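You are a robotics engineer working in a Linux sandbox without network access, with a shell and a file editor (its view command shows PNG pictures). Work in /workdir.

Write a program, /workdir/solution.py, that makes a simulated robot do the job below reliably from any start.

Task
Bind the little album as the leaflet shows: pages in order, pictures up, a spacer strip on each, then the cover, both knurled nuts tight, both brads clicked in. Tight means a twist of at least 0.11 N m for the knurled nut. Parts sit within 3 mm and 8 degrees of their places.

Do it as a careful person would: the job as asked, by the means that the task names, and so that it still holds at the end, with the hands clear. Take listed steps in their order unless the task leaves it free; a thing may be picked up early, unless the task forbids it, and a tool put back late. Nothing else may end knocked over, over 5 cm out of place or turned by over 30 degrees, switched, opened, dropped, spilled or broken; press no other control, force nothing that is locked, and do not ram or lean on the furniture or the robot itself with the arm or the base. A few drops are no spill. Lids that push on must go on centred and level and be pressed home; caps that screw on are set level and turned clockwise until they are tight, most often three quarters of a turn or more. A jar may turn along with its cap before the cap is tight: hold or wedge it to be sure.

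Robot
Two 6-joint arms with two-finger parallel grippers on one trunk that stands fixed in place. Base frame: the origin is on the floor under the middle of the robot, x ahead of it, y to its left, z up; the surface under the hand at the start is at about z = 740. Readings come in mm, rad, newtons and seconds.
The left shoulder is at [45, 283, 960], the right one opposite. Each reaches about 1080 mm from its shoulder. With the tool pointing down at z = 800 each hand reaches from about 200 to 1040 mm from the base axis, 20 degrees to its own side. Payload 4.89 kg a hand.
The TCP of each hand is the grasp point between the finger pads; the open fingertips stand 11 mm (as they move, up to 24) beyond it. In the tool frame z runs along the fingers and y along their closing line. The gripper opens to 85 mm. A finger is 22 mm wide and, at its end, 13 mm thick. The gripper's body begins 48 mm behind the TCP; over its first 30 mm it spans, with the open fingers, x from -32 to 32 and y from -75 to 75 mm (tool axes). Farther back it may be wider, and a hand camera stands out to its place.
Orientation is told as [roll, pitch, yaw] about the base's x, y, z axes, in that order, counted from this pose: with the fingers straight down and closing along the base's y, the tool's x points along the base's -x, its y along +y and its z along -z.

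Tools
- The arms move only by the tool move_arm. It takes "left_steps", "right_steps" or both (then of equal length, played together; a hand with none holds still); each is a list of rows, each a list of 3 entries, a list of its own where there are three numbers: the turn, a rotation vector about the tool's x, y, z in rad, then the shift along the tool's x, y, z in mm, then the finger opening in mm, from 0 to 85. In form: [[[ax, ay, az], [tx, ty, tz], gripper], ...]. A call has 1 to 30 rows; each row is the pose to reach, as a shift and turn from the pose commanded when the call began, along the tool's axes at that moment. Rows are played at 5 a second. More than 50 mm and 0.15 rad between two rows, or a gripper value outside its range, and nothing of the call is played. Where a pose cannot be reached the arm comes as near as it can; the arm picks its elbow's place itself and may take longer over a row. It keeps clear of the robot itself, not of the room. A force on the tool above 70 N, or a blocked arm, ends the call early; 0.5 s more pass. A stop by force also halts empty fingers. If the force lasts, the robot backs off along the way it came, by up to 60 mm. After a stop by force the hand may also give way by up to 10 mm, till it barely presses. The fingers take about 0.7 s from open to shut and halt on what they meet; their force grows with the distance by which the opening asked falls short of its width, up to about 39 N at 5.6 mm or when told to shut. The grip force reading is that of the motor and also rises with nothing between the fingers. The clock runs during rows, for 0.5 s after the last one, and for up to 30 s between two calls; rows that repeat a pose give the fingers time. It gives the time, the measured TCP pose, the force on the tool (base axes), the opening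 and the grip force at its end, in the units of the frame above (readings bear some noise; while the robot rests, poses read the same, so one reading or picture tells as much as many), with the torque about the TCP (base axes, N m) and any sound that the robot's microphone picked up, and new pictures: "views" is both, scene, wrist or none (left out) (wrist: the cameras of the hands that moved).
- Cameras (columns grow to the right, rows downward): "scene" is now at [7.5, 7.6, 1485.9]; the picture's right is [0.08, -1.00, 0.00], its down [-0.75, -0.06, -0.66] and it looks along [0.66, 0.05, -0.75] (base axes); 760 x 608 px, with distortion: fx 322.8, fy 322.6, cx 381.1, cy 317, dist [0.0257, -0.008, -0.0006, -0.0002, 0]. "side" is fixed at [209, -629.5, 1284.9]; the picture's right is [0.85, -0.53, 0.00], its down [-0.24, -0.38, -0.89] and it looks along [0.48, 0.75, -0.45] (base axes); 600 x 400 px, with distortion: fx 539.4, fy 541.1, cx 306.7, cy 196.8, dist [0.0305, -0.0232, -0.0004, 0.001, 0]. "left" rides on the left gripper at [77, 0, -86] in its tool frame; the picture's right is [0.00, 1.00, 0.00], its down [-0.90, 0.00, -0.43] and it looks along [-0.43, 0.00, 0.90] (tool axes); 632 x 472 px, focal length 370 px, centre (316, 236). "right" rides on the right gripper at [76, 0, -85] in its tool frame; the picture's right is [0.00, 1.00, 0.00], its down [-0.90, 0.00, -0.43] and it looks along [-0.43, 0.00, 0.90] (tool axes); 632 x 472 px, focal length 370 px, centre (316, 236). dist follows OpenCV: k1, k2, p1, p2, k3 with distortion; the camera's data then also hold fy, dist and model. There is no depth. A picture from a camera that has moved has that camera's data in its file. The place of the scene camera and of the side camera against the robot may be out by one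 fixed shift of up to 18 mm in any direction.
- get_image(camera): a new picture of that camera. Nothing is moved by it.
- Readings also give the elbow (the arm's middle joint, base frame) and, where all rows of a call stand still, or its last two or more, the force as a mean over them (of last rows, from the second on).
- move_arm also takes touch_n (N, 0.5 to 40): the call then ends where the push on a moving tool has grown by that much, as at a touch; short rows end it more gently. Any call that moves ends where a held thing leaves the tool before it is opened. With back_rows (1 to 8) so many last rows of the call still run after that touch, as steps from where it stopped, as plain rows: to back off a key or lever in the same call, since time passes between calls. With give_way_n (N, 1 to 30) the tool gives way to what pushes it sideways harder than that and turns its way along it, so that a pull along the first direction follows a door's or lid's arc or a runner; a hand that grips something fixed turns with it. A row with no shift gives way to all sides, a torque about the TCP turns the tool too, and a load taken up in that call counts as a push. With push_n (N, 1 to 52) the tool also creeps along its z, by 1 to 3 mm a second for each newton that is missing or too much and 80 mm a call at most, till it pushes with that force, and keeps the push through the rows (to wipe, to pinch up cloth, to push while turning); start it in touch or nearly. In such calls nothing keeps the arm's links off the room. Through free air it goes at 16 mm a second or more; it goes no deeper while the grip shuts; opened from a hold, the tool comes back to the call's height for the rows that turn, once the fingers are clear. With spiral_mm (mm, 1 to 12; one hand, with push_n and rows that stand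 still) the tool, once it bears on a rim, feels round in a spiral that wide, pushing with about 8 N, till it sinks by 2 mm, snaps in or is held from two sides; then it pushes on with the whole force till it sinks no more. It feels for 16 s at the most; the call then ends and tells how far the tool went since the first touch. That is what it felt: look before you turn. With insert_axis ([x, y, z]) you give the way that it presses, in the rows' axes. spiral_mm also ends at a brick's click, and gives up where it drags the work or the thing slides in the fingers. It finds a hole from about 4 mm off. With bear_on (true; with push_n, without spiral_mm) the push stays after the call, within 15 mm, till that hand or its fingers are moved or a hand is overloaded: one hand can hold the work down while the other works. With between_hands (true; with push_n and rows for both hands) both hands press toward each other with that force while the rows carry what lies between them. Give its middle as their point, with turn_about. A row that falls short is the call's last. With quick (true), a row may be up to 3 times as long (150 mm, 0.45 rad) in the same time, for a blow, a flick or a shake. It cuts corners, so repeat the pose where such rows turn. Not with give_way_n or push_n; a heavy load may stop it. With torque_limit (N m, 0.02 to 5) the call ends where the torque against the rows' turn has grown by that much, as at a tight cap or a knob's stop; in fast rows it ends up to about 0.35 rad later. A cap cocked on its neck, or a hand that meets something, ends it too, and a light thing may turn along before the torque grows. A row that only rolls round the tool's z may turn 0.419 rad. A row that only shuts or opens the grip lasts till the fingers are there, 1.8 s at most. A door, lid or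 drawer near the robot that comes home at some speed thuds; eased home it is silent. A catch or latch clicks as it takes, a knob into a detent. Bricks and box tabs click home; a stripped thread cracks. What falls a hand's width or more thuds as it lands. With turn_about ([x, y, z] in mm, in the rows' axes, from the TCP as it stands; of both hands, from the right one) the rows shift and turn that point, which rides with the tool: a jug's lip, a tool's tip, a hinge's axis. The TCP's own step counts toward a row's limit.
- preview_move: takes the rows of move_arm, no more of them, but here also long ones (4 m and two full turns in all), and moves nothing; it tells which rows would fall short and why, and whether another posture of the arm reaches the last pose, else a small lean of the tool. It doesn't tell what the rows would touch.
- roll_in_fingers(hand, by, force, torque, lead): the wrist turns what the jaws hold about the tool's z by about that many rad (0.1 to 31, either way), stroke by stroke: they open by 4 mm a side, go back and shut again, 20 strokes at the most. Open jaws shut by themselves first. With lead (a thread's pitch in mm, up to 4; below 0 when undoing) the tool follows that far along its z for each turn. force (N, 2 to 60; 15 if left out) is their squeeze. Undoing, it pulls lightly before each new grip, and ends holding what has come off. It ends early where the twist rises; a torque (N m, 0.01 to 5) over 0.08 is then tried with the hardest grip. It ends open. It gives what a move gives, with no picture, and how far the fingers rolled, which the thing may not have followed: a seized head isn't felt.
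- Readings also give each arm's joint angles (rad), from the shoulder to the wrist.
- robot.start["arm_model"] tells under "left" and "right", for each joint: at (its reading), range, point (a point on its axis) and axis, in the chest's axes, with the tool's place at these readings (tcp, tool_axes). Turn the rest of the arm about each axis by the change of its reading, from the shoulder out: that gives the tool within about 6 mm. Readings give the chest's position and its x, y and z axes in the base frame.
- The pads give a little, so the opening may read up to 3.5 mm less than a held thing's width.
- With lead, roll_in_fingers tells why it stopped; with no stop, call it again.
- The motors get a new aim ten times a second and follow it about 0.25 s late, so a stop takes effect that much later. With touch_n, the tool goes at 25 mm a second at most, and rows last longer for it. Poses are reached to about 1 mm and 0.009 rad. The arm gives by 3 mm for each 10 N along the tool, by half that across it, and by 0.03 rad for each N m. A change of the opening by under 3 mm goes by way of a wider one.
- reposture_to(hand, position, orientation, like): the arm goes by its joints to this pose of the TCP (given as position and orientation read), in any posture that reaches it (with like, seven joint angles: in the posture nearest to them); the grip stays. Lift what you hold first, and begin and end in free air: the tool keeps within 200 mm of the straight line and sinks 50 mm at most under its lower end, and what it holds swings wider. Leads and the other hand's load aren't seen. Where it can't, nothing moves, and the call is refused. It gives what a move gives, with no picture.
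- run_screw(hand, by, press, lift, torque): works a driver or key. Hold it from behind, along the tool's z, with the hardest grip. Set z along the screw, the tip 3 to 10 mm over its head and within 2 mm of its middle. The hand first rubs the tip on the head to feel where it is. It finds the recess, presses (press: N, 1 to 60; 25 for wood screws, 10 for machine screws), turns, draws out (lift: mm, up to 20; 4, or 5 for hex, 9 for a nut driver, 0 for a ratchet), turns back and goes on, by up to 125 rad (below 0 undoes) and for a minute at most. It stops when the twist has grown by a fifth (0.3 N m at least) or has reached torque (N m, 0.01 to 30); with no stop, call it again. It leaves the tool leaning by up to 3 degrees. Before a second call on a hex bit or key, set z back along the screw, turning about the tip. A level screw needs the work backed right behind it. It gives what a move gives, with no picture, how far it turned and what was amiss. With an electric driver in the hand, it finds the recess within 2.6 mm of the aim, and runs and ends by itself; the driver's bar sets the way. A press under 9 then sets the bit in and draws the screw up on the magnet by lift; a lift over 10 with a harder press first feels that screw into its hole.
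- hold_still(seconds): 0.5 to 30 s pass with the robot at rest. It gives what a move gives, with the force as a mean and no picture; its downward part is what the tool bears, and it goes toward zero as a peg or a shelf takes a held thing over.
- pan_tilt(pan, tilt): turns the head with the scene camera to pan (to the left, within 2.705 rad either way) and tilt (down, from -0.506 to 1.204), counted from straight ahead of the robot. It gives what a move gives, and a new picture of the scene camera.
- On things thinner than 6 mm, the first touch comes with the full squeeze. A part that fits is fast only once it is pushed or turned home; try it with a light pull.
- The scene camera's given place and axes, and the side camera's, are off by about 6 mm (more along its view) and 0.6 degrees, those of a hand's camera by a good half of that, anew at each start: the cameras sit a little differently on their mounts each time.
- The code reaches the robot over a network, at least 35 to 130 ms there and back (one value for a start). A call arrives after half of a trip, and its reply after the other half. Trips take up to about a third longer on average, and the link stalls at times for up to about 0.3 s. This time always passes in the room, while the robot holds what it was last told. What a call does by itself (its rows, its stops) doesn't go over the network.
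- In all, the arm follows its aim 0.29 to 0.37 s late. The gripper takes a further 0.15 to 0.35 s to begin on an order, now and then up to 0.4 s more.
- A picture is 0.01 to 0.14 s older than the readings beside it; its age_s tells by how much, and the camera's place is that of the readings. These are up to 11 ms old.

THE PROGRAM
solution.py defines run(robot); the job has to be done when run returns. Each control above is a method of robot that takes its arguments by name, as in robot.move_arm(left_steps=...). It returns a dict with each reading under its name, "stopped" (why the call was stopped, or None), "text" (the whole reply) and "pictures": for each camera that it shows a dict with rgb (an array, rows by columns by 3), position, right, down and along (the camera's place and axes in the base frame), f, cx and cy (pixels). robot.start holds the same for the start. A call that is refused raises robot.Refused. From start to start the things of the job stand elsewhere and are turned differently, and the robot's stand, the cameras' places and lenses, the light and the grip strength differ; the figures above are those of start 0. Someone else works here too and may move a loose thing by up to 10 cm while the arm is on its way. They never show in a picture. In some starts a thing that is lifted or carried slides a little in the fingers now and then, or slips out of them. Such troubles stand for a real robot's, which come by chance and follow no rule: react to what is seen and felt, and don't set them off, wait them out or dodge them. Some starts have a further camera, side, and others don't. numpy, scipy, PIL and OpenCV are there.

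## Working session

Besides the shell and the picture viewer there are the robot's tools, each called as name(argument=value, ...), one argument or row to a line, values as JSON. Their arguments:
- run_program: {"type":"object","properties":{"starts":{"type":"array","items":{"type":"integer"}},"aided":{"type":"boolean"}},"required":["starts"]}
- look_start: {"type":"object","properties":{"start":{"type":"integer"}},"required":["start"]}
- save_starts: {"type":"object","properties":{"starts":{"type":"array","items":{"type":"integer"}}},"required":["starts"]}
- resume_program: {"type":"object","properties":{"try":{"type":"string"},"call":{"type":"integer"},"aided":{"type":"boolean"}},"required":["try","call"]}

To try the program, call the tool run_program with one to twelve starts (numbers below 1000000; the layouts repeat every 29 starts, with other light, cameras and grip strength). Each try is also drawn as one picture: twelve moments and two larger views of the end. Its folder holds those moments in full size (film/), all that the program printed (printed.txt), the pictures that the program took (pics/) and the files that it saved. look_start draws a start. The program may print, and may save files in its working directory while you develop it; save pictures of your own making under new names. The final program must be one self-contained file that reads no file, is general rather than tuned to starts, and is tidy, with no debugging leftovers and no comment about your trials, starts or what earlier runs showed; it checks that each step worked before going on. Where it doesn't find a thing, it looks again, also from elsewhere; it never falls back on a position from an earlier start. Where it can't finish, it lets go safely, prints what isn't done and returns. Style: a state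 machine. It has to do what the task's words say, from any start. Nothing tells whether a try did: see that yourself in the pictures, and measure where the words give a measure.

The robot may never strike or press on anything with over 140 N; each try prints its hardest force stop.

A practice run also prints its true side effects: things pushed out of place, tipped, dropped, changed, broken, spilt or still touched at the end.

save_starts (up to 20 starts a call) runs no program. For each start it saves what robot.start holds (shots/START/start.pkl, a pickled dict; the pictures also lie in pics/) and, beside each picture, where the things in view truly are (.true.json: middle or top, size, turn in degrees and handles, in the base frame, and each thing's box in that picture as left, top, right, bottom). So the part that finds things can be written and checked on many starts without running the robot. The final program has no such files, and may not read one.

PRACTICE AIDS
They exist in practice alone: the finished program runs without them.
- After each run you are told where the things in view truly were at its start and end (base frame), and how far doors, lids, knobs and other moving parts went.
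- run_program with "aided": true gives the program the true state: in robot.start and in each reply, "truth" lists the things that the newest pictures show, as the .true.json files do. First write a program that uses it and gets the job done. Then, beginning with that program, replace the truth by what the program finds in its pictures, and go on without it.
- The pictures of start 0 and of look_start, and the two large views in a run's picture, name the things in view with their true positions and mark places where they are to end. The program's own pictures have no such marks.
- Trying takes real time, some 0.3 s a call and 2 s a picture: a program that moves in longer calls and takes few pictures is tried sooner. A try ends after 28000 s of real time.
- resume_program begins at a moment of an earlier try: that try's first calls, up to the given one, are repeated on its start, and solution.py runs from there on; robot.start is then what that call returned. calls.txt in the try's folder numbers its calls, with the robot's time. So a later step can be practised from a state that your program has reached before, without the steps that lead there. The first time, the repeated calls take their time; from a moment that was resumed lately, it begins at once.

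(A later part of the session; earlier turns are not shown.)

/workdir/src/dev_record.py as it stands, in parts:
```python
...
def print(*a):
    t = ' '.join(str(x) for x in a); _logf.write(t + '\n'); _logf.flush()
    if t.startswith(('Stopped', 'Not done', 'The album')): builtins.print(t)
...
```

```bash
cd /workdir && cat src/p2_models.py
```

```text
# ---------------------------------------------------------------------------
# The kit. Places are in the board's frame: the origin is under the middle of
# the back cover, on the felt; x points to the leaflet and y to the pages.
# ---------------------------------------------------------------------------

TABLE_HEIGHT, BOARD_THICKNESS = 740.0, 9.0
BOARD_X, BOARD_Y = (-205.0, 125.0), (-360.0, 360.0)
TABLE_FRONT, TABLE_RIGHT = -235.0, -505.0
# The leaflet leans back behind the board: its foot and half its width, and the same for all of where it may stand.
LEAFLET, LEAFLET_ZONE, LEAFLET_SLOPE, LEAFLET_HEIGHT = (152.0, 205.0), (138.0, 268.0), 0.49, 270.0
POSTS, POST_TOP = ((20.0, -36.0), (20.0, 36.0)), 58.0
BRAD_HOLES = ((-14.0, -41.0), (-14.0, 41.0))
BACK_COVER_TOP, LAYER, COVER_TOP = 5.5, 7.0, 46.0
THREAD_START, THREAD_PITCH = 51.3, 0.8
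RAIL_TOP = 9.0
PAGE_RESTS = {"red page": (-32, 295), "yellow page": (-135, 152), "blue page": (71, 152),
              "green page": (-135, 295), "purple page": (-32, 152), "front cover": (71, 295)}

# Boxes are (x, y, size in x, size in y, bottom, top).
PEGS = [(x, y, 18, 8, 0, 9) for x in (-150, -92, -34, 24, 82) for y in (-106, -198)]
BLOCK = (-80, -286, 24, 80, 0, 12)
JIG = ([(side * 33.85, 0, 9.8, 131.5, 0, 4.7) for side in (-1, 1)]
       + [(0, side * 60.85, 77.5, 9.8, 0, 4.7) for side in (-1, 1)])
RAILS = [(x, y + side * 45, 42, 8, 0, RAIL_TOP) for x, y in PAGE_RESTS.values() for side in (-1, 1)]
BOARD_RIM = ([(x, 0, 0.1, 720, -BOARD_THICKNESS, 0) for x in BOARD_X]
             + [(-40, y, 330, 0.1, -BOARD_THICKNESS, 0) for y in BOARD_Y])
WOODWORK = PEGS + [BLOCK] + JIG + RAILS + BOARD_RIM
BACK_COVER = (0, 0, 57, 111, 0, BACK_COVER_TOP)
POST_BOXES = [(x, y, 5, 5, 0, POST_TOP) for x, y in POSTS]

# Tints are (log red / green, log green / blue), less the felt's.
WOOD, BRASS, TEAL = (0.14, 0.28), (0.2, 0.73), (-0.38, -0.22)
PINK, YELLOW, ORANGE = (0.4, -0.22), (0.12, 0.82), (0.55, 0.75)


def box_corners(box, margin=0.0):
    x, y, size_x, size_y, bottom, top = box
    half_x, half_y = size_x / 2 + margin, size_y / 2 + margin
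    return corners((x - half_x, x + half_x), (y - half_y, y + half_y), (bottom, top))


def box_sides(box):
    x, y, size_x, size_y, bottom, top = box
    return ([(x + side * size_x / 2, y, 0.1, size_y, bottom, top) for side in (-1, 1)]
            + [(x, y + side * size_y / 2, size_x, 0.1, bottom, top) for side in (-1, 1)])


def circle(x, y, radius, heights, count=12):
    angles = np.arange(count) * 2 * math.pi / count
    return np.array([[x + radius * math.cos(a), y + radius * math.sin(a), z] for z in heights for a in angles])


def plate(size_x, size_y, radius, heights, x=0.0):
    """The corners of a plate with rounded corners."""
    reach_x, reach_y = size_x / 2 - radius, size_y / 2 - radius
    return np.vstack([circle(x + sx * reach_x, sy * reach_y, radius, heights) for sx in (-1, 1) for sy in (-1, 1)])


def two_sides(xs, ys, bottom, top):
    return corners(xs, ys, np.linspace(bottom, top, 3))


@dataclass(eq=False)
class Handle:
    """Where the fingers may take a part."""
    skin: np.ndarray        # points that the pads may touch
    spare: float            # how far over the lowest of them the fingertips stay
    axis: int = 0           # the axis of a flat part along which the fingers shut
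    raised: bool = False    # whether it stands on the part's face, so that the fingertips cannot pass it


@dataclass(eq=False)
class Kind:
    """A sort of part. Its frame is in the middle of its body, with z up and y along it."""
    name: str
    family: str
    tints: tuple        # one for each colour of the model
    solids: list        # (corners of a convex piece, index of its tint)
    marks: list         # corners of each hole or picture in the top face
    handles: list
    rest: float         # the frame's height over what the part stands on

    @property
    def flat(self):
        return self.family in ("page", "strip")

    @property
    def top(self):
        return max(piece[:, 2].max() for piece, _ in self.solids)

    @property
    def skin(self):
        return self.handles[0].skin

    @property
    def points(self):
        return np.vstack([self.skin] + [piece for piece, _ in self.solids])


def long_sides(width, thickness):
    return Handle(two_sides((-width / 2, width / 2), np.arange(-54, 54.1, 2), -thickness / 2, thickness / 2), spare=-2.0)


def page_kind(name, tint, thickness, picture, handles=()):
    top = thickness / 2
    holes = [circle(x, y, 3.2, [top]) for x, y in POSTS]
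    return Kind(name, "page", (tint,), [(plate(56, 110, 5, (-top, top)), 0)], holes + [picture],
                [long_sides(56, thickness), *handles], rest=top)


PHOTO = plate(30, 80, 0.1, [5.3], x=-8.5)
PHOTO_HANDLES = [Handle(two_sides((-23.5, 6.5), np.arange(-40, 40.1, 2), 1.6, 5.3), spare=0.2, raised=True),
                 Handle(two_sides(np.arange(-23.5, 6.6, 2), (-40, 40), 1.6, 5.3), spare=0.2, axis=1, raised=True)]
PAGES = [page_kind(name, tint, 3.2, PHOTO, PHOTO_HANDLES) for name, tint in (
    ("red page", (0.75, -0.02)), ("yellow page", YELLOW), ("blue page", (-0.35, -0.52)),
    ("green page", (-0.4, 0.43)), ("purple page", (0.26, -0.57)))]
YELLOW_PAGE = PAGES[1]
COVER = page_kind("front cover", TEAL, 5.6, plate(24, 56, 0.1, [3], x=-11))
STRIP = Kind("spacer strip", "strip", (WOOD,), [(plate(16, 110, 3, (-2, 2)), 0)],
             [circle(0, y, 3.2, [2]) for _, y in POSTS], [long_sides(16, 4)], rest=2.0)
# The nut is drawn wider at the top, since its bright face spreads in a picture and its dark foot fades.
NUT = Kind("knurled nut", "nut", (BRASS,), [(np.vstack([circle(0, 0, 12.7, [6], 24), circle(0, 0, 11.1, [-6], 24)]), 0)],
           [circle(0, 0, 2.75, [6.2])], [Handle(circle(0, 0, 11.2, np.linspace(-6, 6, 7), 36), spare=3.0)], rest=6.0)
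PETAL_AXES = circle(0, 0, 6.7, [0], 6)[:, [1, 0]]
PETALS = [np.vstack([circle(x, y, 3.5, [-5]), circle(x, y, 4, [3.7]), circle(x, y, 2.6, [5.2])]) for x, y in PETAL_AXES]
BRAD_EYE = np.vstack([circle(0, 0, 3.55, [5.3]), circle(0, 0, 2, [6])])
BRAD_PIN = np.vstack([circle(0, 0, 1.8, (-5, -8.5)), circle(0, 0, 1, [-10])])
BRAD_SKIN = np.vstack([circle(x, y, 3.7, np.linspace(-5, 4, 5)) for x, y in PETAL_AXES] + [BRAD_EYE])
# The middle of the brad's underside shimmers between its two tints; it is drawn in a third colour that stands for either.
BRAD = Kind("daisy brad", "brad", (PINK, YELLOW),
            [(petal, 0) for petal in PETALS] + [(BRAD_EYE, 1), (BRAD_PIN, 1), (circle(0, 0, 7.2, [-5]), 2)], [],
            [Handle(BRAD_SKIN, spare=2.0)], rest=10.0)

LEAFLET_STEPS = [kind for page in PAGES for kind in (page, STRIP)] + [COVER, NUT, NUT, BRAD, BRAD]


def tip_reach(opening):
    """How far the fingertips stand beyond the TCP."""
    return float(np.interp(opening, [0, 8, 16, 23, 30, 40, 56, 70, 85],
                           [24.2, 24.3, 24.3, 24.0, 23.4, 22.4, 19.8, 16.0, 10.8]))


def finger_solids(opening):
    """The fingers and their links as convex pieces in the tool's frame."""
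    half, tip, solids = opening / 2, tip_reach(opening), []
    for side in (-1, 1):
        solids.append(np.vstack([corners((-11.2, 11.2), (side * half, side * (half + 8)), (tip, tip - 38)),
                                 corners((-11.2, 11.2), [side * (half + 14)], (tip - 12, tip - 38))]))
        solids.append(np.vstack([corners((-14, 14), (side * (half + 6), side * (half + 28)), (tip - 30, tip - 45)),
                                 corners((-19.5, 19.5), (side * (half / 2 + 4), side * (0.6 * half + 48)), (-48, -36))]))
    return solids


HAND_BODY = np.vstack([corners((-32, 0, 32), (-70, -35, 0, 35, 70), (-48, -78)), corners((50, 102), (-26, 26), (-62, -110)),
                       circle(0, 0, 48, (-110, -160)), circle(0, 0, 70, (-200, -280))])


def hand_points(opening, shut_to=None):
    """Points on the underside of the hand, with the way that the fingertips sweep as they shut."""
    half, tip, along = opening / 2, tip_reach(opening), np.linspace(-11, 11, 7)
    points = [corners(along, half + np.array([0, 4, 8, 11.8]), [tip]), corners(along, [half + 14], [tip - 14]),
              corners((-11, 11), (half, half + 12), (tip - 7, tip - 14, tip - 22)),
              corners((-14, 0, 14), (half + 18, half + 26), [tip - 32]), corners((-20, 0, 20), [0.6 * half + 48], [-36]),
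              corners((-19.5, -15, 15, 19.5), (half + 2, half + 8, half + 14), [tip - 38])]
    if shut_to is not None:
        for width in np.linspace(shut_to + 1.5, opening, 3):
            points.append(corners(along, (width / 2, width / 2 + 11), [tip_reach(width)]))
    points = np.vstack(points)
    return np.vstack([points, points * [1, -1, 1], HAND_BODY])


SHUT_HAND = np.vstack([hand_points(0) + [0, dy, 0] for dy in (-1.5, 1.5)])


class Bench:
    """What stands on the table: the board with its fittings, the album so far and loose things."""

    ORIGIN, SHAPE = np.array([-330.0, -640.0]), (750, 1160)
    LOOSE_HEIGHT = 15.0

    def __init__(self):
        self.placed, self.table_front = [], TABLE_FRONT
        x, y = np.meshgrid(*(np.arange(n) + o for n, o in zip(self.SHAPE, self.ORIGIN)), indexing="ij")
        on_board = (abs(x - np.mean(BOARD_X)) < np.ptp(BOARD_X) / 2 + 0.5) & (abs(y) < BOARD_Y[1] + 0.5)
        self.floor = np.where(on_board, 0.0, np.where(y < TABLE_RIGHT - 10, 10.0, -BOARD_THICKNESS))
        self.cells = np.dstack([x, y, self.floor]).astype(np.float32)
        self.leaflet, self.near_leaflet = (
            np.where(abs(y) < half, np.clip((x - foot) / LEAFLET_SLOPE, 0, LEAFLET_HEIGHT) - BOARD_THICKNESS, -99.0)
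            for foot, half in (LEAFLET, LEAFLET_ZONE))
        self.loose = np.zeros(self.SHAPE, bool)
        self.refresh()

    def boxes(self, only=None):
        """The parts that are in place, or only those of one kind, as boxes."""
        boxes = []
        for kind, place in self.placed:
            if only in (None, kind):
                points = apply(place, np.vstack([kind.skin] + kind.marks))
                low, high = points.min(0), points.max(0)
                boxes.append((*(low + high)[:2] / 2, *(high - low + 2 * (not kind.flat))[:2], low[2], high[2]))
        return boxes

    def album(self):
        """The album so far, as one box."""
        return (*BACK_COVER[:5], max([BACK_COVER_TOP] + [place[2, 3] + kind.rest for kind, place in self.placed if kind.flat]))

    def off_album(self, point):
        """The level way from the album's outline to a point that is lower than its top; zero for other points."""
        low, high = box_corners(self.album())[[0, -1]]
        return (point - np.clip(point, low, high))[:2] * (point[2] < high[2])

    def album_may_hide(self, point, eye):
        way = self.off_album(point)
        return way.any() and (way * self.off_album(eye * [1, 1, 0]) <= 0).all()

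    def fixtures(self):
        return WOODWORK + [BACK_COVER] + POST_BOXES + self.boxes()

    def lookalikes(self, kind):
        """Fixed things that have the colour of this kind of part or may stand in front of it."""
        if kind is STRIP:
            return POST_BOXES + WOODWORK + [side for box in self.boxes(STRIP) for side in box_sides(box)[1:]]
        if kind is NUT:
            return POST_BOXES + self.boxes(NUT) + [side for box in self.boxes(YELLOW_PAGE) for side in box_sides(box)]
        return POST_BOXES + self.boxes(kind)

    def seats(self, kind):
        """The poses in which the next part of this kind sits in the album."""
        layer = BACK_COVER_TOP + LAYER * len(self.boxes(STRIP))
        if kind is STRIP:
            return [pose([POSTS[0][0], 0, layer + LAYER - kind.rest], spin(yaw)) for yaw in (0, math.pi)]
        if kind.flat:
            return [pose([0, 0, layer + kind.rest])]
        spots, height = (POSTS, COVER_TOP + 6) if kind is NUT else (BRAD_HOLES, COVER_TOP + 5)
        return [pose([*spot, height], spin(k * math.pi / 3)) for spot in spots for k in range(6)
                if all(norm(place[:2, 3] - spot) > 5 for _, place in self.placed)]

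    def refresh(self):
        """Rebuilds the height maps: of what is certain, of all that may be in the way, and of that with room around it."""
        self.fixed = np.maximum(self.floor, self.leaflet)
        for box in self.fixtures():
            (i0, j0, _), (i1, j1, _) = np.round(box_corners(box, 0.3)[[0, -1]] - [*self.ORIGIN, 0]).astype(int)
            patch = self.fixed[i0:i1 + 1, j0:j1 + 1]
            np.maximum(patch, box[5], out=patch)
        self.cautious = np.maximum(np.maximum(self.fixed, self.near_leaflet), self.floor + self.LOOSE_HEIGHT * self.loose)
        self.roomy = cv2.dilate(np.maximum(self.cautious, self.LOOSE_HEIGHT).astype(np.float32), np.ones((41, 41)))

    def lookup(self, grid, points):
        index = np.round(np.asarray(points)[..., :2] - self.ORIGIN).astype(int)
        return grid[np.clip(index[..., 0], 0, self.SHAPE[0] - 1), np.clip(index[..., 1], 0, self.SHAPE[1] - 1)]

    def clearances(self, grid, frame, points):
        placed = apply(frame, points)
        return placed[:, 2] - self.lookup(grid, placed)

    def safe_height(self, frame, points):
        """The lowest height at which a frame can travel here with these points."""
        return frame[2, 3] + 8 - self.clearances(self.roomy, frame, points).min()

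    def support(self, kind, place):
        """The height of what a part would stand on if it lay level at this place."""
        half_x, half_y = (kind.skin.max(axis=0)[:2] - 1.5) if kind.flat else (6, 6) if kind is NUT else (0, 0)
        sole = corners(np.linspace(-half_x, half_x, 5), np.linspace(-half_y, half_y, 25), [0])
        return float(self.lookup(self.fixed, apply(pose(place[:3, 3], spin(heading(place))), sole)).max())

    def has_room_for(self, kind, place):
        """Whether a part can be in this pose without being sunk in something."""
        return np.percentile(self.clearances(self.fixed, place, kind.skin), 35) > -7

    def window(self, centre, radius):
        low, high = (np.clip(np.round(centre[:2] - self.ORIGIN + r), 0, self.SHAPE).astype(int) for r in (-radius, radius))
        return slice(low[0], high[0]), slice(low[1], high[1])

    def note_loose(self, views, centre, radius, but=None):
        """Marks as taken the spots where no view shows bare felt or table, on the floor or on the pegs.

        but is a (kind, pose) to leave out."""
        window = self.window(centre, radius)
        levels = [self.cells[window] + np.float32([0, 0, z]) for z in (2.5, RAIL_TOP + 2.5)]
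        bare, foreign = np.zeros((2, 2, *levels[0].shape[:2]), bool)
        for view in views:
            known = view.cover([box_corners(box, 1.2) for box in self.fixtures()], grow=1)
            plain = norm(view.tints - np.float32([-0.02, -0.03]), axis=2) < 0.13
            if but:
                plain |= view.cover([apply(but[1], piece) for piece, _ in but[0].solids], grow=4)
            states = np.where(view.free & plain, 1, 2 * (view.free & ~known)).astype(np.uint8)
            state = np.array([view.sample(states, points) for points in levels])
            bare |= state == 1
            foreign |= state == 2
        if but:
            x, y, _ = np.moveaxis(abs(apply(inv(but[1]), levels[0] + UP * (but[1][2, 3] - 2.5))), 2, 0)
            half_x, half_y, _ = but[0].skin.max(axis=0)
            bare |= ~foreign & (x < half_x + 6) & (y < half_y + 6)
        taken = np.any([cv2.morphologyEx(np.uint8(level), cv2.MORPH_OPEN, np.ones((3, 3))) for level in foreign & ~bare], axis=0)
        self.loose[window] = np.where((bare | foreign)[0], taken, self.loose[window] | taken)
        self.refresh()

    @staticmethod
    def may_hold_parts(x, y):
        """Whether a spot is on the table and not behind the leaflet's foot."""
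        farthest = np.where(abs(y) < LEAFLET_ZONE[1], LEAFLET[0] + 5, 250)
        return (x > TABLE_FRONT - 15) & (x < farthest) & (y > TABLE_RIGHT) & (y < 480)
```

```bash
cd /workdir && cat src/p5_plans.py; cat dev/final.py; cat tmp/ed1.py; cat src/dev_record.py
```

```text
# ---------------------------------------------------------------------------
# Planning how to take a part and where to put it
# ---------------------------------------------------------------------------

STEEPEST_LEAN, WIDEST = 0.8, 85.0
OPEN_FELT = (-10, -300)
LEAN_AT_ALBUM = {"page": 0.22, "strip": 0.22, "nut": 0.02, "brad": 0.45}
MOST_OFF_MIDDLE = {"page": 24, "strip": 24, "nut": 1, "brad": 6}


@dataclass
class Grasp:
    """The tool's pose on a part, the part's width between the pads and the opening to come down with."""
    arm: Arm
    handle: Handle
    frame: np.ndarray
    width: float
    opening: float
    cost: float


@dataclass
class Plan:
    """A grasp and the pose to bring the part to: its seat, or a clear spot to take it from again."""
    grasp: Grasp
    goal: np.ndarray
    to_seat: bool


@dataclass
class Shove:
    """The way of the shut fingers as they slide a part: dragging it by its top, or pushing it from behind."""
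    arm: Arm
    start: np.ndarray
    end: np.ndarray
    drags: bool


def lean_of(frame):
    return math.pi - tilt(frame)


def closing_axes(kind, handle, place):
    """Directions along which the fingers may shut on a part, each with a cost."""
    if kind.flat:
        own, level = place[:3, handle.axis], unit(np.cross(place[:3, 1], UP))
        axes = [(level, 0.0)] if kind is STRIP else [(own, 1.5 * handle.raised + 4 * handle.axis)]
        if kind is not STRIP and not handle.raised and abs(own[2]) > 0.06:
            axes += [(unit(own + level), 8.0), (level, 10.0)]
        return [(side * axis, cost) for axis, cost in axes for side in (-1, 1)]
    count = 12 if kind is BRAD else 24
    axes = [(place[:3, :3] @ spin(k * 2 * math.pi / count)[0], 2.0 * (kind is BRAD and k % 2)) for k in range(count)]
    if abs(place[2, 2]) < 0.98:
        axes += [(side * unit(np.cross(place[:3, 2], UP)), 3.0 * (kind is BRAD)) for side in (-1, 1)]
    return [(axis, cost + 4 * abs(axis[2])) for axis, cost in axes if abs(axis[2]) < 0.38]


def approaches(kind, handle, place):
    """The tool's axes for each way of coming down on a part, with a cost."""
    for across, cost in closing_axes(kind, handle, place):
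        down = unit(across * across[2] - UP)
        upright = np.c_[np.cross(across, down), across, down]
        if kind.flat:
            along = place[:3, 1 - handle.axis] @ upright
            square = math.atan(-along[2] / along[0])
            leans = square + np.array([0, -0.1, 0.1, -0.2, 0.2, -0.35, 0.35, -0.55, 0.55])
        else:
            normal = -place[:3, 2] @ upright
            square = math.atan2(normal[0], normal[2])
            leans = np.r_[square + np.array([0, -0.2, 0.2, -0.4, 0.4]), [-0.75, -0.4, 0, 0.4, 0.75] if abs(square) > 0.2 else []]
        for lean in leans:
            axes = upright @ turn([0, lean, 0])
            if lean_of(axes) < STEEPEST_LEAN:
                yield axes, cost + (12 if kind.flat else 5) * min(abs(lean - square), 0.6) + 0.5 * abs(lean)


def grasp_at(kind, handle, place, frame, gap, bench, grid):
    """Centres the tool on a handle and sinks it as far as there is room.

    Returns its pose, the handle's width and how far the pads reach over their contacts, or None."""
    skin = apply(inv(frame) @ place, handle.skin)
    between = abs(skin[:, 0]) < 10.5
    skin, foot = skin[between], skin[between & (handle.skin[:, 2] == handle.skin[:, 2].min())]
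    if len(skin) < 6 or (handle.raised and len(foot) < 12):
        return None
    low, high = skin[:, 1].min(), skin[:, 1].max()
    width, deepest = high - low, (foot[:, 2].min() if handle.raised else skin[:, 2].max()) - handle.spare
    if not kind.flat and width < 17:
        return None
    frame = frame @ pose([0, (low + high) / 2, deepest - tip_reach(width - 2 * (not kind.flat))])
    points = hand_points(min(width + 2 * gap, WIDEST), width)
    back = max(0.0, 0.2 - bench.clearances(grid, frame, points).min()) / -frame[2, 2]
    frame = frame @ pose([0, 0, -back])
    overlap = deepest - back - max(skin[abs(skin[:, 1] - side) < 0.5, 2].min() for side in (low, high))
    least = 4.0 if not kind.flat else 1.2 if kind is STRIP and abs(place[2, 0]) > 0.3 else 2.7
    if overlap < least or bench.clearances(grid, frame, points).min() < 0.1:
        return None
    return frame, width, overlap


def alike(frame, other):
    return norm(frame[:3, 3] - other[:3, 3]) < 9 and abs(frame[:3, 1] @ other[:3, 1]) > 0.9 and frame[:3, 2] @ other[:3, 2] > 0.97


def grasps(kind, place, arms, bench, grid, failed=()):
    """The ways to take a part that leave the hand clear of a height map, the best first."""
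    found = []
    offsets = [0, -7, 7, -14, 14, -21, 21, -30, 30, -40, 40] if kind.flat else [0, -5, 5]
    ways = [(handle, *approach) for handle in kind.handles for approach in approaches(kind, handle, place)]
    for (handle, axes, cost), offset in itertools.product(ways, offsets):
        middle = apply(place, handle.skin.mean(axis=0) * kind.flat)
        for gap in (6.0, 3.0):
            fit = grasp_at(kind, handle, place, pose(middle + offset * axes[:, 0], axes), gap, bench, grid)
            if fit:
                frame, width, overlap = fit
                opening = min(width + 2 * gap, WIDEST)
                wider = np.vstack([hand_points(opening + 5) + [dx, 0, 0] for dx in (-3, 3)])
                total = (cost + abs(offset) * (0.1 if kind.flat else 0.6) + 0.5 * (6 - gap)
                         + (4 * max(0.0, 3.7 - overlap) if kind.flat else max(0.0, 7 - overlap))
                         + 3 * (bench.clearances(grid, frame, wider).min() < -1)
                         + 6 * sum(alike(frame, old) for old in failed))
                found += [Grasp(arm, handle, frame, width, opening, total + effort(arm, arm.aim, frame))
                          for arm in arms if arm.reaches(shifted(frame, 30 * UP))]
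                break
    return sorted(found, key=lambda grasp: grasp.cost)


def effort(arm, start, end):
    return norm(end[:3, 3] - start[:3, 3]) / 300 + 0.3 * abs(arm.twist(end) - arm.twist(start))


def release_lift(bench, grid, frame, width):
    """How far above a pose the hand has to stop so that it can open."""
    return max(0.0, 0.5 - bench.clearances(grid, frame, hand_points(width + 8, width + 2)).min())


def can_seat(kind, grasp, held, seat, bench, grid):
    """Whether a part that lies like this in the fingers can be brought to a seat and let go there."""
    frame = seat @ inv(held)
    hover = shifted(frame, UP * (POST_TOP + 8 + kind.rest - seat[2, 3]))
    return (lean_of(frame) < LEAN_AT_ALBUM[kind.family] and abs(held[0, 3]) < MOST_OFF_MIDDLE[kind.family]
            and (kind is BRAD or abs(held[1, 2]) < 0.03) and grasp.arm.reaches(hover)
            and release_lift(bench, grid, frame, grasp.width) < (8 if kind.flat else 0.1))


def plan_to_seat(kind, sighting, options, bench, grid):
    """Straight to the album, which needs a part whose lie in the fingers can be trusted."""
    if not sighting.level and kind in (STRIP, NUT):
        return None
    ways = [(grasp, inv(grasp.frame) @ sighting.place, seat) for grasp in options[:300] for seat in bench.seats(kind)]
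    costs = [grasp.cost + effort(grasp.arm, grasp.frame, seat @ inv(held)) for grasp, held, seat in ways]
    for grasp, held, seat in (ways[k] for k in np.argsort(costs, kind="stable")):
        if can_seat(kind, grasp, held, seat, bench, grid):
            return Plan(grasp, seat, True)
    return None


def righted(kind, held, yaw):
    """The tool's axes that bring a held part as near to level as leaning about the closing line can."""
    if kind.flat:
        along = held[:3, np.argmax(abs(held[0, :2]))]
        lean = math.atan(along[2] / along[0])
    else:
        lean = math.atan2(held[0, 2], -held[2, 2])
    return hand_axes(yaw) @ turn([0, np.clip(lean, -0.75, 0.75), 0])


def clear_spots(kind, near, arms, bench):
    """Spots on the felt, in reach of an arm that can work at the album, the handiest first, and the room around them."""
    room = cv2.distanceTransform(np.uint8((bench.cautious == 0) & (bench.floor == 0)), cv2.DIST_L2, 5)
    seat = bench.seats(kind)[0][:3, 3]
    placers = [arm for arm in arms if arm.reaches_down(*seat[:2], 130)] or [min(arms, key=lambda arm: norm(arm.shoulder - seat))]
    spots = corners(np.arange(-170, 91, 10), np.arange(-330, 331, 10), [0])
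    space = bench.lookup(room, spots)
    costs = norm(spots - near[:3, 3], axis=1) + 0.5 * norm(spots, axis=1) - 5 * np.minimum(space, 50)
    enough = kind.skin[:, 0].max() + (10 if kind.family == "page" else 22)
    return [spots[k] for k in np.argsort(costs) if space[k] > enough
            and any(arm.reaches_down(spots[k, 0] + 15, spots[k, 1]) for arm in placers)], room


def aside_goal(kind, arm, held, width, spots, room, bench):
    """The pose in which to let go of a held part at one of these spots, or None."""
    for spot, change in itertools.product(spots, np.array([0, 1, -1, 2, -2, 3, -3]) * math.pi / 6):
        axes = righted(kind, held, hand_angles(arm.aim)[0] + change)
        goal = pose(spot, axes @ held[:3, :3])
        points = apply(goal, kind.points)
        if bench.lookup(room, points).min() > 7:
            goal = shifted(goal, -UP * points[:, 2].min())
            frame = goal @ inv(held)
            lift = release_lift(bench, bench.cautious, frame, width)
            if arm.reaches(shifted(frame, 40 * UP)) and lift < 8:
                return shifted(goal, UP * lift)
    return None


def plan_aside(kind, sighting, options, arms, bench):
    """To a clear spot, where the part comes to lie level and in reach."""
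    def cost(grasp):
        held = inv(grasp.frame) @ sighting.place
        return grasp.cost + (0 if kind.flat else 12 * max(0.0, tilt(righted(kind, held, 0) @ held[:3, :3]) - 0.3))

    spots, room = clear_spots(kind, sighting.place, arms, bench)
    for grasp in sorted(options, key=cost)[:12]:
        goal = aside_goal(kind, grasp.arm, inv(grasp.frame) @ sighting.place, grasp.width, spots[:150], room, bench)
        if goal is not None:
            return Plan(grasp, goal, False)
    return None


def sliding(frame, place, motion):
    """The poses that a frame goes through as it rides on a part that slides by a motion, told in the part's level frame."""
    level = pose(place[:3, 3], spin(heading(place)))
    shares = np.linspace(0, 1, math.ceil(norm(motion[:3, 3]) / 5) + 3)
    return [level @ pose(share * motion[:3, 3], spin(share * heading(motion))) @ inv(level) @ frame for share in shares]


def can_slide(kind, place, motion, bench, grid):
    """Whether a part stays on the table and meets nothing on its way but what it lies against already."""
    way = sliding(place, place, motion)
    blocked = np.array([bench.clearances(grid, step, kind.skin * [0.7, 0.95, 0.5]) < -1 for step in way])
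    brink = min(bench.table_front + (12 if kind.flat else 25), place[0, 3] - 0.5)
    return way[-1][0, 3] > brink and not (blocked & ~blocked[0]).any()


def room_for_shove(way, bench, grid):
    return min(bench.clearances(grid, frame, SHUT_HAND).min() for frame in way)


def shove_along(way, arms, drags):
    arm = next((arm for arm in arms if all(arm.reaches(shifted(frame, 30 * UP)) for frame in (way[0], way[-1]))), None)
    return arm and Shove(arm, way[0], way[-1], drags)


def plan_drag(kind, place, arms, bench, grid):
    """Drags a flat part that is hemmed in or too far to where it can be taken."""
    def cost(motion):
        extra = norm(motion[:3, 3]) - 30
        return max(extra, -4 * extra) + 60 * abs(heading(motion)) + 0.1 * norm((level @ motion)[:2, 3] - OPEN_FELT)

    def can_be_taken(end):
        for yaw, offset in itertools.product((-math.pi / 2, math.pi / 2), (0, -20, 20, -40, 40)):
            start = pose(end[:3, 3] + offset * end[:3, 1], hand_axes(heading(end) + yaw))
            fit = grasp_at(kind, kind.handles[0], end, start, 6.0, bench, grid)
            if fit and any(arm.reaches(shifted(fit[0], 50 * UP)) for arm in arms):
                return True
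        return False

    level = pose(place[:3, 3], spin(heading(place)))
    motions = [pose(length * spin(way)[0], spin(angle)) for length in (5, 10, 20, 30, 45, 60)
               for way in np.arange(8) * math.pi / 4 for angle in (0, -0.1, 0.1, -0.4, 0.4)]
    along_board = [spin(heading(place) + quarter * math.pi / 2)[0] for quarter in range(4)]
    motions += [pose(length * way) for length in range(90, 600, 40) for way in along_board]
    for motion in sorted(motions, key=cost) if kind.flat else ():
        if not can_slide(kind, place, motion, bench, grid) or not can_be_taken(level @ motion):
            continue
        for along, lean, aside, side in itertools.product((0, -25, 25), (0, 0.3, 0.5), (0, -4, 4, -8, 8), (-1, 1)):
            axes = hand_axes(heading(level) + (side + (lean > 0)) * math.pi / 2) @ turn([0, lean, 0])
            contact = [11 * np.sign(-axes[2, 0]) if lean else 0, 0, tip_reach(0)]
            way = sliding(pose(apply(level, [aside, along, kind.rest]) - axes @ contact, axes), place, motion)
            route = shove_along(way, arms, drags=True)
            if route and room_for_shove(way, bench, grid) > 1:
                return route
    return None


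def plan_push(kind, place, arms, bench, grid):
    """Pushes a part that is hemmed in along a free lane to where it can be taken."""
    def from_behind(lane, motion):
        body = apply(inv(lane) @ place, kind.points)
        for quarter, lean, aside in itertools.product((0, 2, 1, -1), (0, 0.12, 0.25), (0, -4, 4, -8, 8, -12, 12)):
            ahead = body[abs(body[:, 1] - aside) < (9 if quarter % 2 else 6)]
            if len(ahead) > 0.1 * len(body):
                rear = ahead[ahead[:, 0] < ahead[:, 0].min() + 8]
                tip = apply(lane, [rear[:, 0].min() - 16, aside, rear[:, 2].min()])
                start = pose(tip, hand_axes(heading(lane) + quarter * math.pi / 2, 0, -lean)) @ pose(-tip_reach(0) * UP)
                lift = max(0.0, 1.3 - room_for_shove(sliding(start, place, motion), bench, grid))
                route = shove_along(sliding(shifted(start, lift * UP), place, motion), arms, drags=False)
                if route and lift < np.ptp(rear[:, 2]) - (1.8 if kind.flat else 6):
                    return route
        return None

    ways = np.r_[heading(place) + np.arange(4 * kind.flat) * math.pi / 2, np.arange(8) * math.pi / 4]
    for length, way in itertools.product((35, 50, 20, 70, 90), ways):
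        along = spin(way - heading(place))[:, 0]
        if can_slide(kind, place, pose(length * along), bench, grid):
            route = from_behind(pose([*place[:2, 3], 0], spin(way)), pose((length + 5) * along))
            if route and grasps(kind, shifted(place, length * spin(way)[:, 0]), arms, bench, grid):
                return route
    return None


import glob,re,ast,collections
src=open('src/p0_doc.txt').read()+'\n\n\n'.join(open(f).read().strip('\n') for f in sorted(glob.glob('src/p[1-9]*.py')))+'\n'
src=''.join(l for l in src.splitlines(True) if not re.match(r'\s*note\(',l))
open('solution.py','w').write(src)
t=ast.parse(src); uses=collections.Counter(); defs=set()
for n in ast.walk(t):
    if isinstance(n,ast.Name): (uses.update([n.id]) if isinstance(n.ctx,ast.Load) else defs.add(n.id))
    elif isinstance(n,ast.Attribute): (uses.update([n.attr]) if isinstance(n.ctx,ast.Load) else defs.add(n.attr))
    elif isinstance(n,(ast.FunctionDef,ast.ClassDef)): defs.add(n.name)
    elif isinstance(n,ast.arg): defs.add(n.arg)
    elif isinstance(n,ast.alias): defs.add(n.name)
states=[s.lower() for s in re.findall(r'(\w+) = enum.auto',src)]
print('unused',[d for d in defs if not uses[d] and d not in states and not d.startswith('_')])
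print(len(src.splitlines()),'lines; longest',max(map(len,src.splitlines())), '; over 130:',sum(len(l)>130 for l in src.splitlines()))
import re
def sub(f, old, new, count=1):
    s=open(f).read()
    assert s.count(old)>=1, (f, old)
    assert count!=1 or s.count(old)==1, (f, old, s.count(old))
    open(f,'w').write(s.replace(old,new))
P1,P2,P3,P4,P5,P6=['/workdir/src/'+n for n in ('p1_geometry.py','p2_models.py','p3_vision.py','p4_arm.py','p5_plans.py','p6_job.py')]


# ---- development only: record the calls
import pickle, builtins, time as _time, traceback
DROP = {}
_logf = open('log.txt', 'w')
def print(*a):
    t = ' '.join(str(x) for x in a); _logf.write(t + '\n'); _logf.flush()
    if t.startswith(('Stopped', 'Not done', 'The album')): builtins.print(t)
np.set_printoptions(suppress=True, linewidth=200, precision=2)
def _fmt(x):
    if isinstance(x, (float, np.floating)): return '%.3f' % x
    if isinstance(x, Sighting): return 'at %s yaw %.2f tilt %.2f level %s agr %.2f' % (x.place[:3, 3], heading(x.place), tilt(x.place), x.level, x.agreement)
    if isinstance(x, Plan):
        g = x.grasp; return '%s at %s ang %s w %.1f open %.1f cost %.1f -> %s %s yaw %.2f tilt %.2f' % (g.arm.side + ' PHOTO' * g.handle.raised, g.frame[:3, 3], hand_angles(g.frame), g.width, g.opening, g.cost, 'seat' if x.to_seat else 'ASIDE', x.goal[:3, 3], heading(x.goal), tilt(x.goal))
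    return x
def note(*a): print(' *', *[_fmt(x) for x in a])
def _wrap_state(name):
    f = getattr(Job, name)
    def g(self):
        self.robot.step = len(self.bench.placed); self.robot.family = self.kind and self.kind.family; self.robot.tag = name; print(name.upper(), self.kind.name if self.kind else '', '#%d' % len(self.robot.calls))
        self.robot.frames.append((len(self.robot.calls), [(a.side, a.eye, a.board, a.felt) for a in self.arms], [(LEAFLET_STEPS.index(k), p) for k, p in self.bench.placed], self.held, self.sighting))
        try: return f(self)
        except Exception: print(traceback.format_exc()); raise
    setattr(Job, name, g)
for _s in State:
    if _s is not State.END: _wrap_state(_s.name.lower())
class Recorder:
    def __init__(s, robot):
        s._r = robot; s.start = robot.start; s.Refused = robot.Refused; s.calls = []; s.tag = ''; s.frames = []; s.drops = {}; s.step = 0; s.family = ''; s.rng = np.random.default_rng(int(robot.start['pictures']['scene']['rgb'].sum()))
        s.calls.append(('start', {}, s._pack(robot.start), ''))
    def _pack(s, r):
        r = dict(r)
        r['pictures'] = {k: {**v, 'rgb': cv2.imencode('.png', v['rgb'])[1]} for k, v in (r.get('pictures') or {}).items()}
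        return r
    def __getattr__(s, name):
        f = getattr(s._r, name)
        def call(**kw):
            side = 'left' if 'left_steps' in kw else 'right'; drop = False
            if name == 'move_arm' and s.tag == 'carry' and 'views' in kw and s.drops.get(s.step, 0) < 1 and s.rng.random() < DROP.get(s.family, 0):
                rows = kw[side + '_steps']; k = int(s.rng.integers(max(0, len(rows) - 4), max(1, len(rows)))); drop = True; s.drops[s.step] = 1
                g = rows[0][2]; kw = dict(kw); kw[side + '_steps'] = [[a, b, g if i < k - 1 else min(85.0, g + 22)] for i, (a, b, _) in enumerate(rows[:k + 2])]
            r = f(**kw)
            if drop: r = dict(r); r['stopped'] = 'the held thing left the tool'; r['text'] += '\nforced: the held thing left the tool'
            s.calls.append((name, kw, s._pack(r), s.tag))
            side = 'left' if 'left_steps' in kw else 'right'
            if name == 'move_arm':
                rows = kw[side + '_steps']
                print('   #%d t%.0f %s n%d g%.0f' % (len(s.calls) - 1, r['time_s'], side[0], len(rows), rows[-1][2]), {k: v for k, v in kw.items() if 'steps' not in k} or '',
                      r[side + '_position'], r[side + '_orientation'], 'w', r[side + '_grip_width'], r[side + '_grip_force'], 'F', r[side + '_wrist_force'], 'Tz', r[side + '_wrist_torque'][2],
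                      [l[:110] for l in r['text'].split('\n') if not l.startswith(('left', 'right', 'chest', 'head', 'time', 'truth'))] or '')
            return r
        return call
TEST = None
if TEST:
    LEAFLET_STEPS[:] = TEST
    _plan = Job.plan
    def _skip(self):
        self.bench.placed.append((self.kind, pose([0, 0, 10]))); return State.NEXT_STEP
    Job.plan = _skip
_run = run
def run(robot):
    rec = Recorder(robot); t = _time.process_time()
    try:
        _run(rec)
    except Exception:
        print(traceback.format_exc()); builtins.print(traceback.format_exc()[-600:])
    finally:
        print('cpu', _time.process_time() - t)
        for k in range(0, len(rec.calls), 200): pickle.dump(rec.calls[k:k + 200], open('calls%d.pkl' % (k // 200), 'wb'))
        pickle.dump([(n, a, p, h, None if g is None else g.place) for n, a, p, h, g in rec.frames], open('frames.pkl', 'wb'))
```

```bash
cd /workdir && cp -r src dev/bak6 && cat > solution.py <<'EOF'
import numpy as np
def show(tag, r):
    print(tag, [l[:300] for l in r['text'].split('\n') if not l.startswith(('chest', 'head', 'truth')) and 'joint' not in l and 'elbow' not in l])
def run(robot):
    show('start', robot.start)
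    r = robot.hold_still(seconds=1.0); show('still', r)
    for side in ('right',):
        g = robot.start[side + '_grip_width']
        r = robot.get_image(camera=side)
        for t in r.get('truth', []):
            if 'nut' in str(t) or 'album' in str(t): print(str(t)[:250])
        for k in range(5):
            r = robot.move_arm(**{side + '_steps': [[[0, 0, 0], [0, 0, -1.5], 14.4]] * 3})
            print(r[side + '_position'], r[side + '_wrist_force'], r[side + '_wrist_torque'], r[side + '_grip_width'], r['stopped'])
EOF
```

```text
(no output)
```

resume_program(
  try="035_start131",
  call=390,
  aided=true,
)

```text
start 131: the program ran to its end; ended at 964 s after 7 calls; force stops 0; side effects: none; picture: runs/037_start131/film.png
truly, at the start (base frame, mm): red page middle [601.0, 200.0, 761.0], turned -90.0 degrees; spacer strip middle [631.0, -476.0, 748.0], turned 123.0 degrees; yellow page middle [498.0, 57.0, 761.0], turned -90.0 degrees; spacer strip middle [530.0, -478.0, 748.0], turned 44.0 degrees; blue page middle [704.0, 57.0, 761.0], turned -90.0 degrees; spacer strip middle [496.0, -293.0, 757.0], turned -102.0 degrees; green page middle [498.0, 200.0, 761.0], turned -90.0 degrees; spacer strip middle [439.0, -252.0, 751.0], turned -77.0 degrees; purple page middle [601.0, 57.0, 761.0], turned -90.0 degrees; spacer strip middle [544.0, -110.0, 751.0], turned 89.0 degrees; front cover middle [704.0, 200.0, 761.0], turned -90.0 degrees; knurled nut middle [703.0, -47.0, 755.0], turned -41.0 degrees; knurled nut middle [776.0, -384.0, 746.0], turned 103.0 degrees; daisy brad middle [702.0, -333.0, 757.0], turned 177.0 degrees; daisy brad middle [650.0, -204.0, 766.0], turned -121.0 degrees; album project board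 middle [593.0, -95.0, 750.0], turned -90.0 degrees
truly, at the end (base frame, mm): red page middle [631.0, -98.0, 758.0], turned -90.0 degrees; spacer strip middle [652.0, -98.0, 776.0], turned -90.0 degrees; yellow page middle [620.0, -93.0, 765.0], turned -90.0 degrees; spacer strip middle [632.0, -112.0, 777.0], turned 92.0 degrees; blue page middle [703.0, 55.0, 761.0], turned -90.0 degrees; spacer strip middle [651.0, -98.0, 767.0], turned -90.0 degrees; green page middle [617.0, -100.0, 774.0], turned -88.0 degrees; spacer strip middle [651.0, -98.0, 770.0], turned -90.0 degrees; purple page middle [600.0, 56.0, 761.0], turned -90.0 degrees; spacer strip middle [651.0, -97.0, 760.0], turned 90.0 degrees; front cover middle [703.0, 199.0, 761.0], turned -90.0 degrees; knurled nut middle [702.0, -49.0, 755.0], turned -41.0 degrees; knurled nut middle [776.0, -389.0, 746.0], turned 106.0 degrees; daisy brad middle [701.0, -335.0, 757.0], turned 177.0 degrees; daisy brad middle [649.0, -205.0, 766.0], turned -121.0 degrees; back cover middle [632.0, -97.0, 778.0], turned -90.0 degrees
start ['time_s: 954.8', 'left_position: [438.4, 347.4, 950.8]', 'left_orientation: [0.003, -0.002, 0.0]', 'left_wrist_force: [0.1, -0.7, -0.5]', 'left_mean force: [0.01, 0.02, -0.04]', 'left_wrist_torque: [0.05, 0.02, 0.01]', 'left_grip_width: 27.8', 'left_grip_force: 0.1', 'right_position: [677.1, -176.5, 777.3]', 'right_orientation: [-0.019, 0.036, -2.318]', 'right_wrist_force: [3.4, -0.7, 4.2]', 'right_mean force: [0.06, -0.59, 3.55]', 'right_wrist_torque: [0.05, -0.06, -0.02]', 'right_grip_width: 13.6', 'right_grip_force: 0.0', 'the right tool went since the first touch: [-0.8, -2.3, -0.1]']
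still ['time_s: 956.4', 'left_position: [438.4, 347.5, 950.8]', 'left_orientation: [0.003, -0.002, 0.0]', 'left_wrist_force: [-1.4, 0.3, -0.2]', 'left_mean force: [-0.15, -0.16, 0.39]', 'left_wrist_torque: [0.0, -0.03, -0.02]', 'left_grip_width: 27.8', 'left_grip_force: 0.1', 'right_position: [676.9, -176.4, 777.3]', 'right_orientation: [-0.019, 0.038, -2.32]', 'right_wrist_force: [2.0, 0.2, 4.8]', 'right_mean force: [2.37, 0.16, 4.85]', 'right_wrist_torque: [0.07, -0.03, -0.01]', 'right_grip_width: 13.6', 'right_grip_force: 0.0']
{'name': 'knurled nut', 'centre': [702.0, -49.0, 755.0], 'size': [23.0, 23.0, 12.0], 'yaw': -41.0, 'tilt': 0, 'foot_top_z': [749.0, 761.0]}
{'name': 'knurled nut', 'centre': [776.0, -389.0, 746.0], 'size': [23.0, 23.0, 12.0], 'yaw': 106.0, 'tilt': 0, 'foot_top_z': [740.0, 752.0]}
[676.8, -176.4, 777.4] [1.6, 0.3, 0.3] [0.01, 0.01, -0.02] 14.1 None
[676.8, -176.3, 778.4] [-0.1, -1.1, 0.0] [-0.02, -0.02, -0.04] 14.1 None
[676.1, -176.3, 780.3] [0.6, 0.1, -0.5] [0.03, -0.01, 0.04] 14.1 None
[676.0, -176.2, 781.2] [-0.7, -0.8, 0.1] [-0.03, -0.01, -0.02] 14.1 None
[676.1, -176.1, 783.2] [0.5, 0.2, -0.2] [-0.02, 0.02, -0.03] 14.1 None
```

```bash
cd /workdir && ls runs/035_start131/pics | grep png | tr '\n' ' ' | cut -c1-3000
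```

```text
000_left.png 000_right.png 000_scene.png 000_side.png 002_right.png 004_right.png 005_right.png 007_right.png 008_right.png 010_right.png 017_left.png 018_left.png 020_left.png 021_left.png 023_left.png 024_left.png 030_left.png 032_left.png 034_right.png 036_right.png 037_right.png 038_right.png 042_left.png 043_left.png 045_left.png 054_left.png 069_left.png 071_right.png 073_right.png 074_right.png 083_right.png 098_right.png 100_left.png 101_left.png 103_left.png 110_left.png 121_left.png 124_right.png 125_right.png 126_right.png 140_right.png 141_right.png 142_right.png 151_right.png 162_right.png 164_left.png 166_left.png 167_left.png 176_left.png 188_left.png 190_right.png 191_right.png 192_right.png 199_right.png 211_right.png 213_left.png 214_left.png 215_left.png 221_left.png 231_left.png 233_right.png 234_right.png 235_right.png 246_right.png 247_right.png 248_right.png 254_right.png 267_right.png 269_left.png 271_left.png 272_left.png 279_left.png 288_left.png 290_right.png 291_right.png 292_right.png 303_right.png 304_right.png 305_right.png 313_right.png 326_right.png 328_left.png 329_left.png 330_left.png 338_left.png 350_left.png 351_left.png 352_left.png 355_right.png 356_right.png 357_right.png 358_right.png 359_right.png 360_right.png 361_right.png 367_right.png 426_right.png 427_right.png 428_right.png 429_right.png 435_right.png 448_right.png 449_right.png 450_right.png 451_right.png 452_right.png 464_right.png 465_right.png 466_right.png 467_right.png 469_right.png 470_right.png 471_right.png 472_right.png 473_right.png 474_right.png 476_left.png 477_left.png 479_right.png 480_right.png 481_right.png 482_right.png 483_right.png 484_right.png 485_right.png 487_right.png 488_right.png 489_right.png 490_right.png 491_right.png 492_right.png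 493_right.png 495_left.png 496_left.png 497_left.png 498_left.png 500_right.png 501_right.png 502_right.png 503_right.png 504_right.png 506_right.png 507_right.png 508_right.png 509_right.png 510_right.png 511_right.png 512_right.png 513_right.png 524_left.png 525_left.png 526_left.png 527_left.png 529_right.png 531_right.png 532_right.png 533_right.png 534_right.png 535_right.png 536_right.png 537_right.png 538_right.png 539_right.png 540_right.png 541_right.png 542_right.png 554_right.png 556_right.png 557_right.png 558_right.png 559_right.png 560_right.png 561_right.png 569_right.png 570_right.png 571_right.png 572_right.png 573_right.png 574_right.png 575_right.png 576_right.png 577_right.png 578_right.png 579_right.png 580_right.png 581_right.png 592_right.png 593_right.png 
```

```bash
cd /workdir && grep -n -A8 "^THREAD" runs/036_start131/log.txt | cut -c1-330 | head -30; ls runs | wc -l; grep -l "^THREAD" runs/*/log.txt | wc -l
```

```text
508:THREAD knurled nut #317
509-   #317 t785 r n7 g14 {'touch_n': 4} [652.8, -134.8, 834.7] [0.002, -0.002, -0.002] w 21.4 27.5 F [0.7, -0.5, -0.2] Tz 0.01 ['stopped in row 5 (right hand): the force on the tool changed by as much as was asked; the commanded pose now l']
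510-   #318 t787 r n5 g14 {'push_n': 5} [653.9, -134.8, 834.9] [0.002, -0.002, -0.002] w 21.4 27.2 F [-1.6, 0.3, 4.6] Tz 0.02 
511-   #319 t788 r n4 g14 {'touch_n': 4} [654.1, -134.7, 834.5] [0.002, -0.002, -0.002] w 21.4 27.3 F [0.2, -0.2, 1.3] Tz 0.0 ['stopped in row 2 (right hand): the force on the tool changed by as much as was asked; the commanded pose now l']
512-   #320 t806 r n5 g14 {'push_n': 5, 'spiral_mm': 3} [656.2, -134.8, 834.6] [0.004, 0.0, -0.004] w 21.4 27.7 F [-1.3, 1.5, 3.9] Tz 0.0 ['the right tool went since the first touch: [2.2, 0.1, 0.2]']
513-   #321 t807 r n4 g14 {'touch_n': 4} [656.9, -135.0, 834.2] [0.0, -0.002, -0.004] w 21.4 27.8 F [0.1, 0.1, -0.1] Tz 0.0 ['stopped in row 3 (right hand): the force on the tool changed by as much as was asked; the commanded pose now l']
514-   #322 t813 r n5 g14 {'push_n': 5, 'spiral_mm': 3} [655.7, -132.6, 827.4] [-0.002, 0.01, 0.004] w 21.4 26.9 F [-2.9, 0.6, 0.7] Tz 0.01 ['the right tool went since the first touch: [-1.4, 2.8, -6.9]', 'stopped in row 5 (right hand): it sank and bears again, or is held from two sides; the commanded pose is now t']
515-   #323 t815 r n7 g14 {'torque_limit': 0.07} [655.1, -131.8, 827.0] [-0.006, -0.005, -2.604] w 21.4 27.4 F [-1.6, 0.1, 0.6] Tz 0.03 
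516-   #324 t816 r n1 g30  [656.1, -132.0, 827.3] [-0.005, -0.007, -2.606] w 30.9 0.1 F [-0.6, 0.7, 0.2] Tz -0.01 
--
602:THREAD knurled nut #387
603-   #387 t954 r n7 g14 {'touch_n': 4} [654.2, -59.6, 827.1] [0.002, 0.002, -0.523] w 23.0 21.8 F [-0.2, 0.4, 0.0] Tz 0.03 ['stopped in row 7 (right hand): the force on the tool changed by as much as was asked; the commanded pose now l']
604-   #388 t956 r n5 g14 {'torque_limit': 0.07} [654.0, -60.2, 826.9] [-0.002, 0.002, -2.496] w 23.0 22.5 F [-1.8, 2.2, 3.0] Tz 0.03 
605-   #389 t958 r n1 g30  [653.8, -60.2, 826.8] [0.0, 0.002, -2.5] w 29.9 0.1 F [0.2, 0.3, 0.0] Tz -0.02 
606-TIGHTEN knurled nut #390
607-   #390 t962 r n15 g30  [653.0, -59.0, 825.1] [0.005, -0.002, -3.081] w 29.9 0.0 F [-0.7, 0.3, 0.3] Tz -0.05 
608-   #391 t963 r n2 g30  [652.7, -60.4, 824.1] [-0.003, 0.002, -3.082] w 29.9 0.1 F [1.1, 0.8, 0.2] Tz -0.04 
609-   #392 t966 r n1 g14  [652.8, -60.5, 824.2] [-0.003, 0.002, -3.08] w 22.8 27.4 F [0.3, 0.1, 0.4] Tz 0.04 
610-   #393 t969 r n15 g14 {'torque_limit': 0.07} [652.8, -61.1, 823.1] [0.0, 0.0, -2.501] w 22.8 27.0 F [-0.6, 0.8, 0.1] Tz 0.02 
139
73
```

```bash
cd /workdir && sed -n '366,396p;426,452p' runs/035_start131/calls.txt | awk '{printf "%s:%s ", $1, $2} END {print ""}'; python - <<'EOF'
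import cv2, numpy as np
d='runs/035_start131/pics/'
ims=[cv2.imread(d+n+'_right.png') for n in ('367','426','427','429','435','448')]
m=np.vstack([np.hstack(ims[:3]),np.hstack(ims[3:])])
cv2.imwrite('tmp/m.png',m)
EOF
cat runs/035_start131/pics/435_right.json | head -c 900
```

```text
366:849.1 367:850.3 368:851.7 369:853.1 370:854.5 371:855.7 372:857.5 373:859.6 374:860.6 375:862.2 376:866.0 377:867.6 378:873.8 379:876.7 380:877.9 381:879.0 382:880.4 383:882.0 384:883.8 385:885.1 386:886.3 387:888.3 388:890.1 389:891.3 390:908.7 391:910.2 392:912.5 393:913.6 394:914.6 395:916.2 396:918.4 426:993.3 427:994.9 428:998.3 429:999.9 430:1004.4 431:1006.0 432:1008.6 433:1010.2 434:1013.5 435:1015.1 436:1017.8 437:1020.0 438:1022.4 439:1024.4 440:1027.9 441:1030.0 442:1032.1 443:1041.6 444:1043.6 445:1046.9 446:1049.0 447:1051.3 448:1053.7 449:1055.7 450:1063.8 451:1065.4 452:1068.7 
{"position": [586.6, -97.3, 929.2], "right": [-0.4949, 0.869, 0.0018], "down": [0.7848, 0.4461, 0.4302], "along": [0.373, 0.2143, -0.9027], "f": 370.0, "cx": 316.0, "cy": 236.0, "age_s": 0.117}
```

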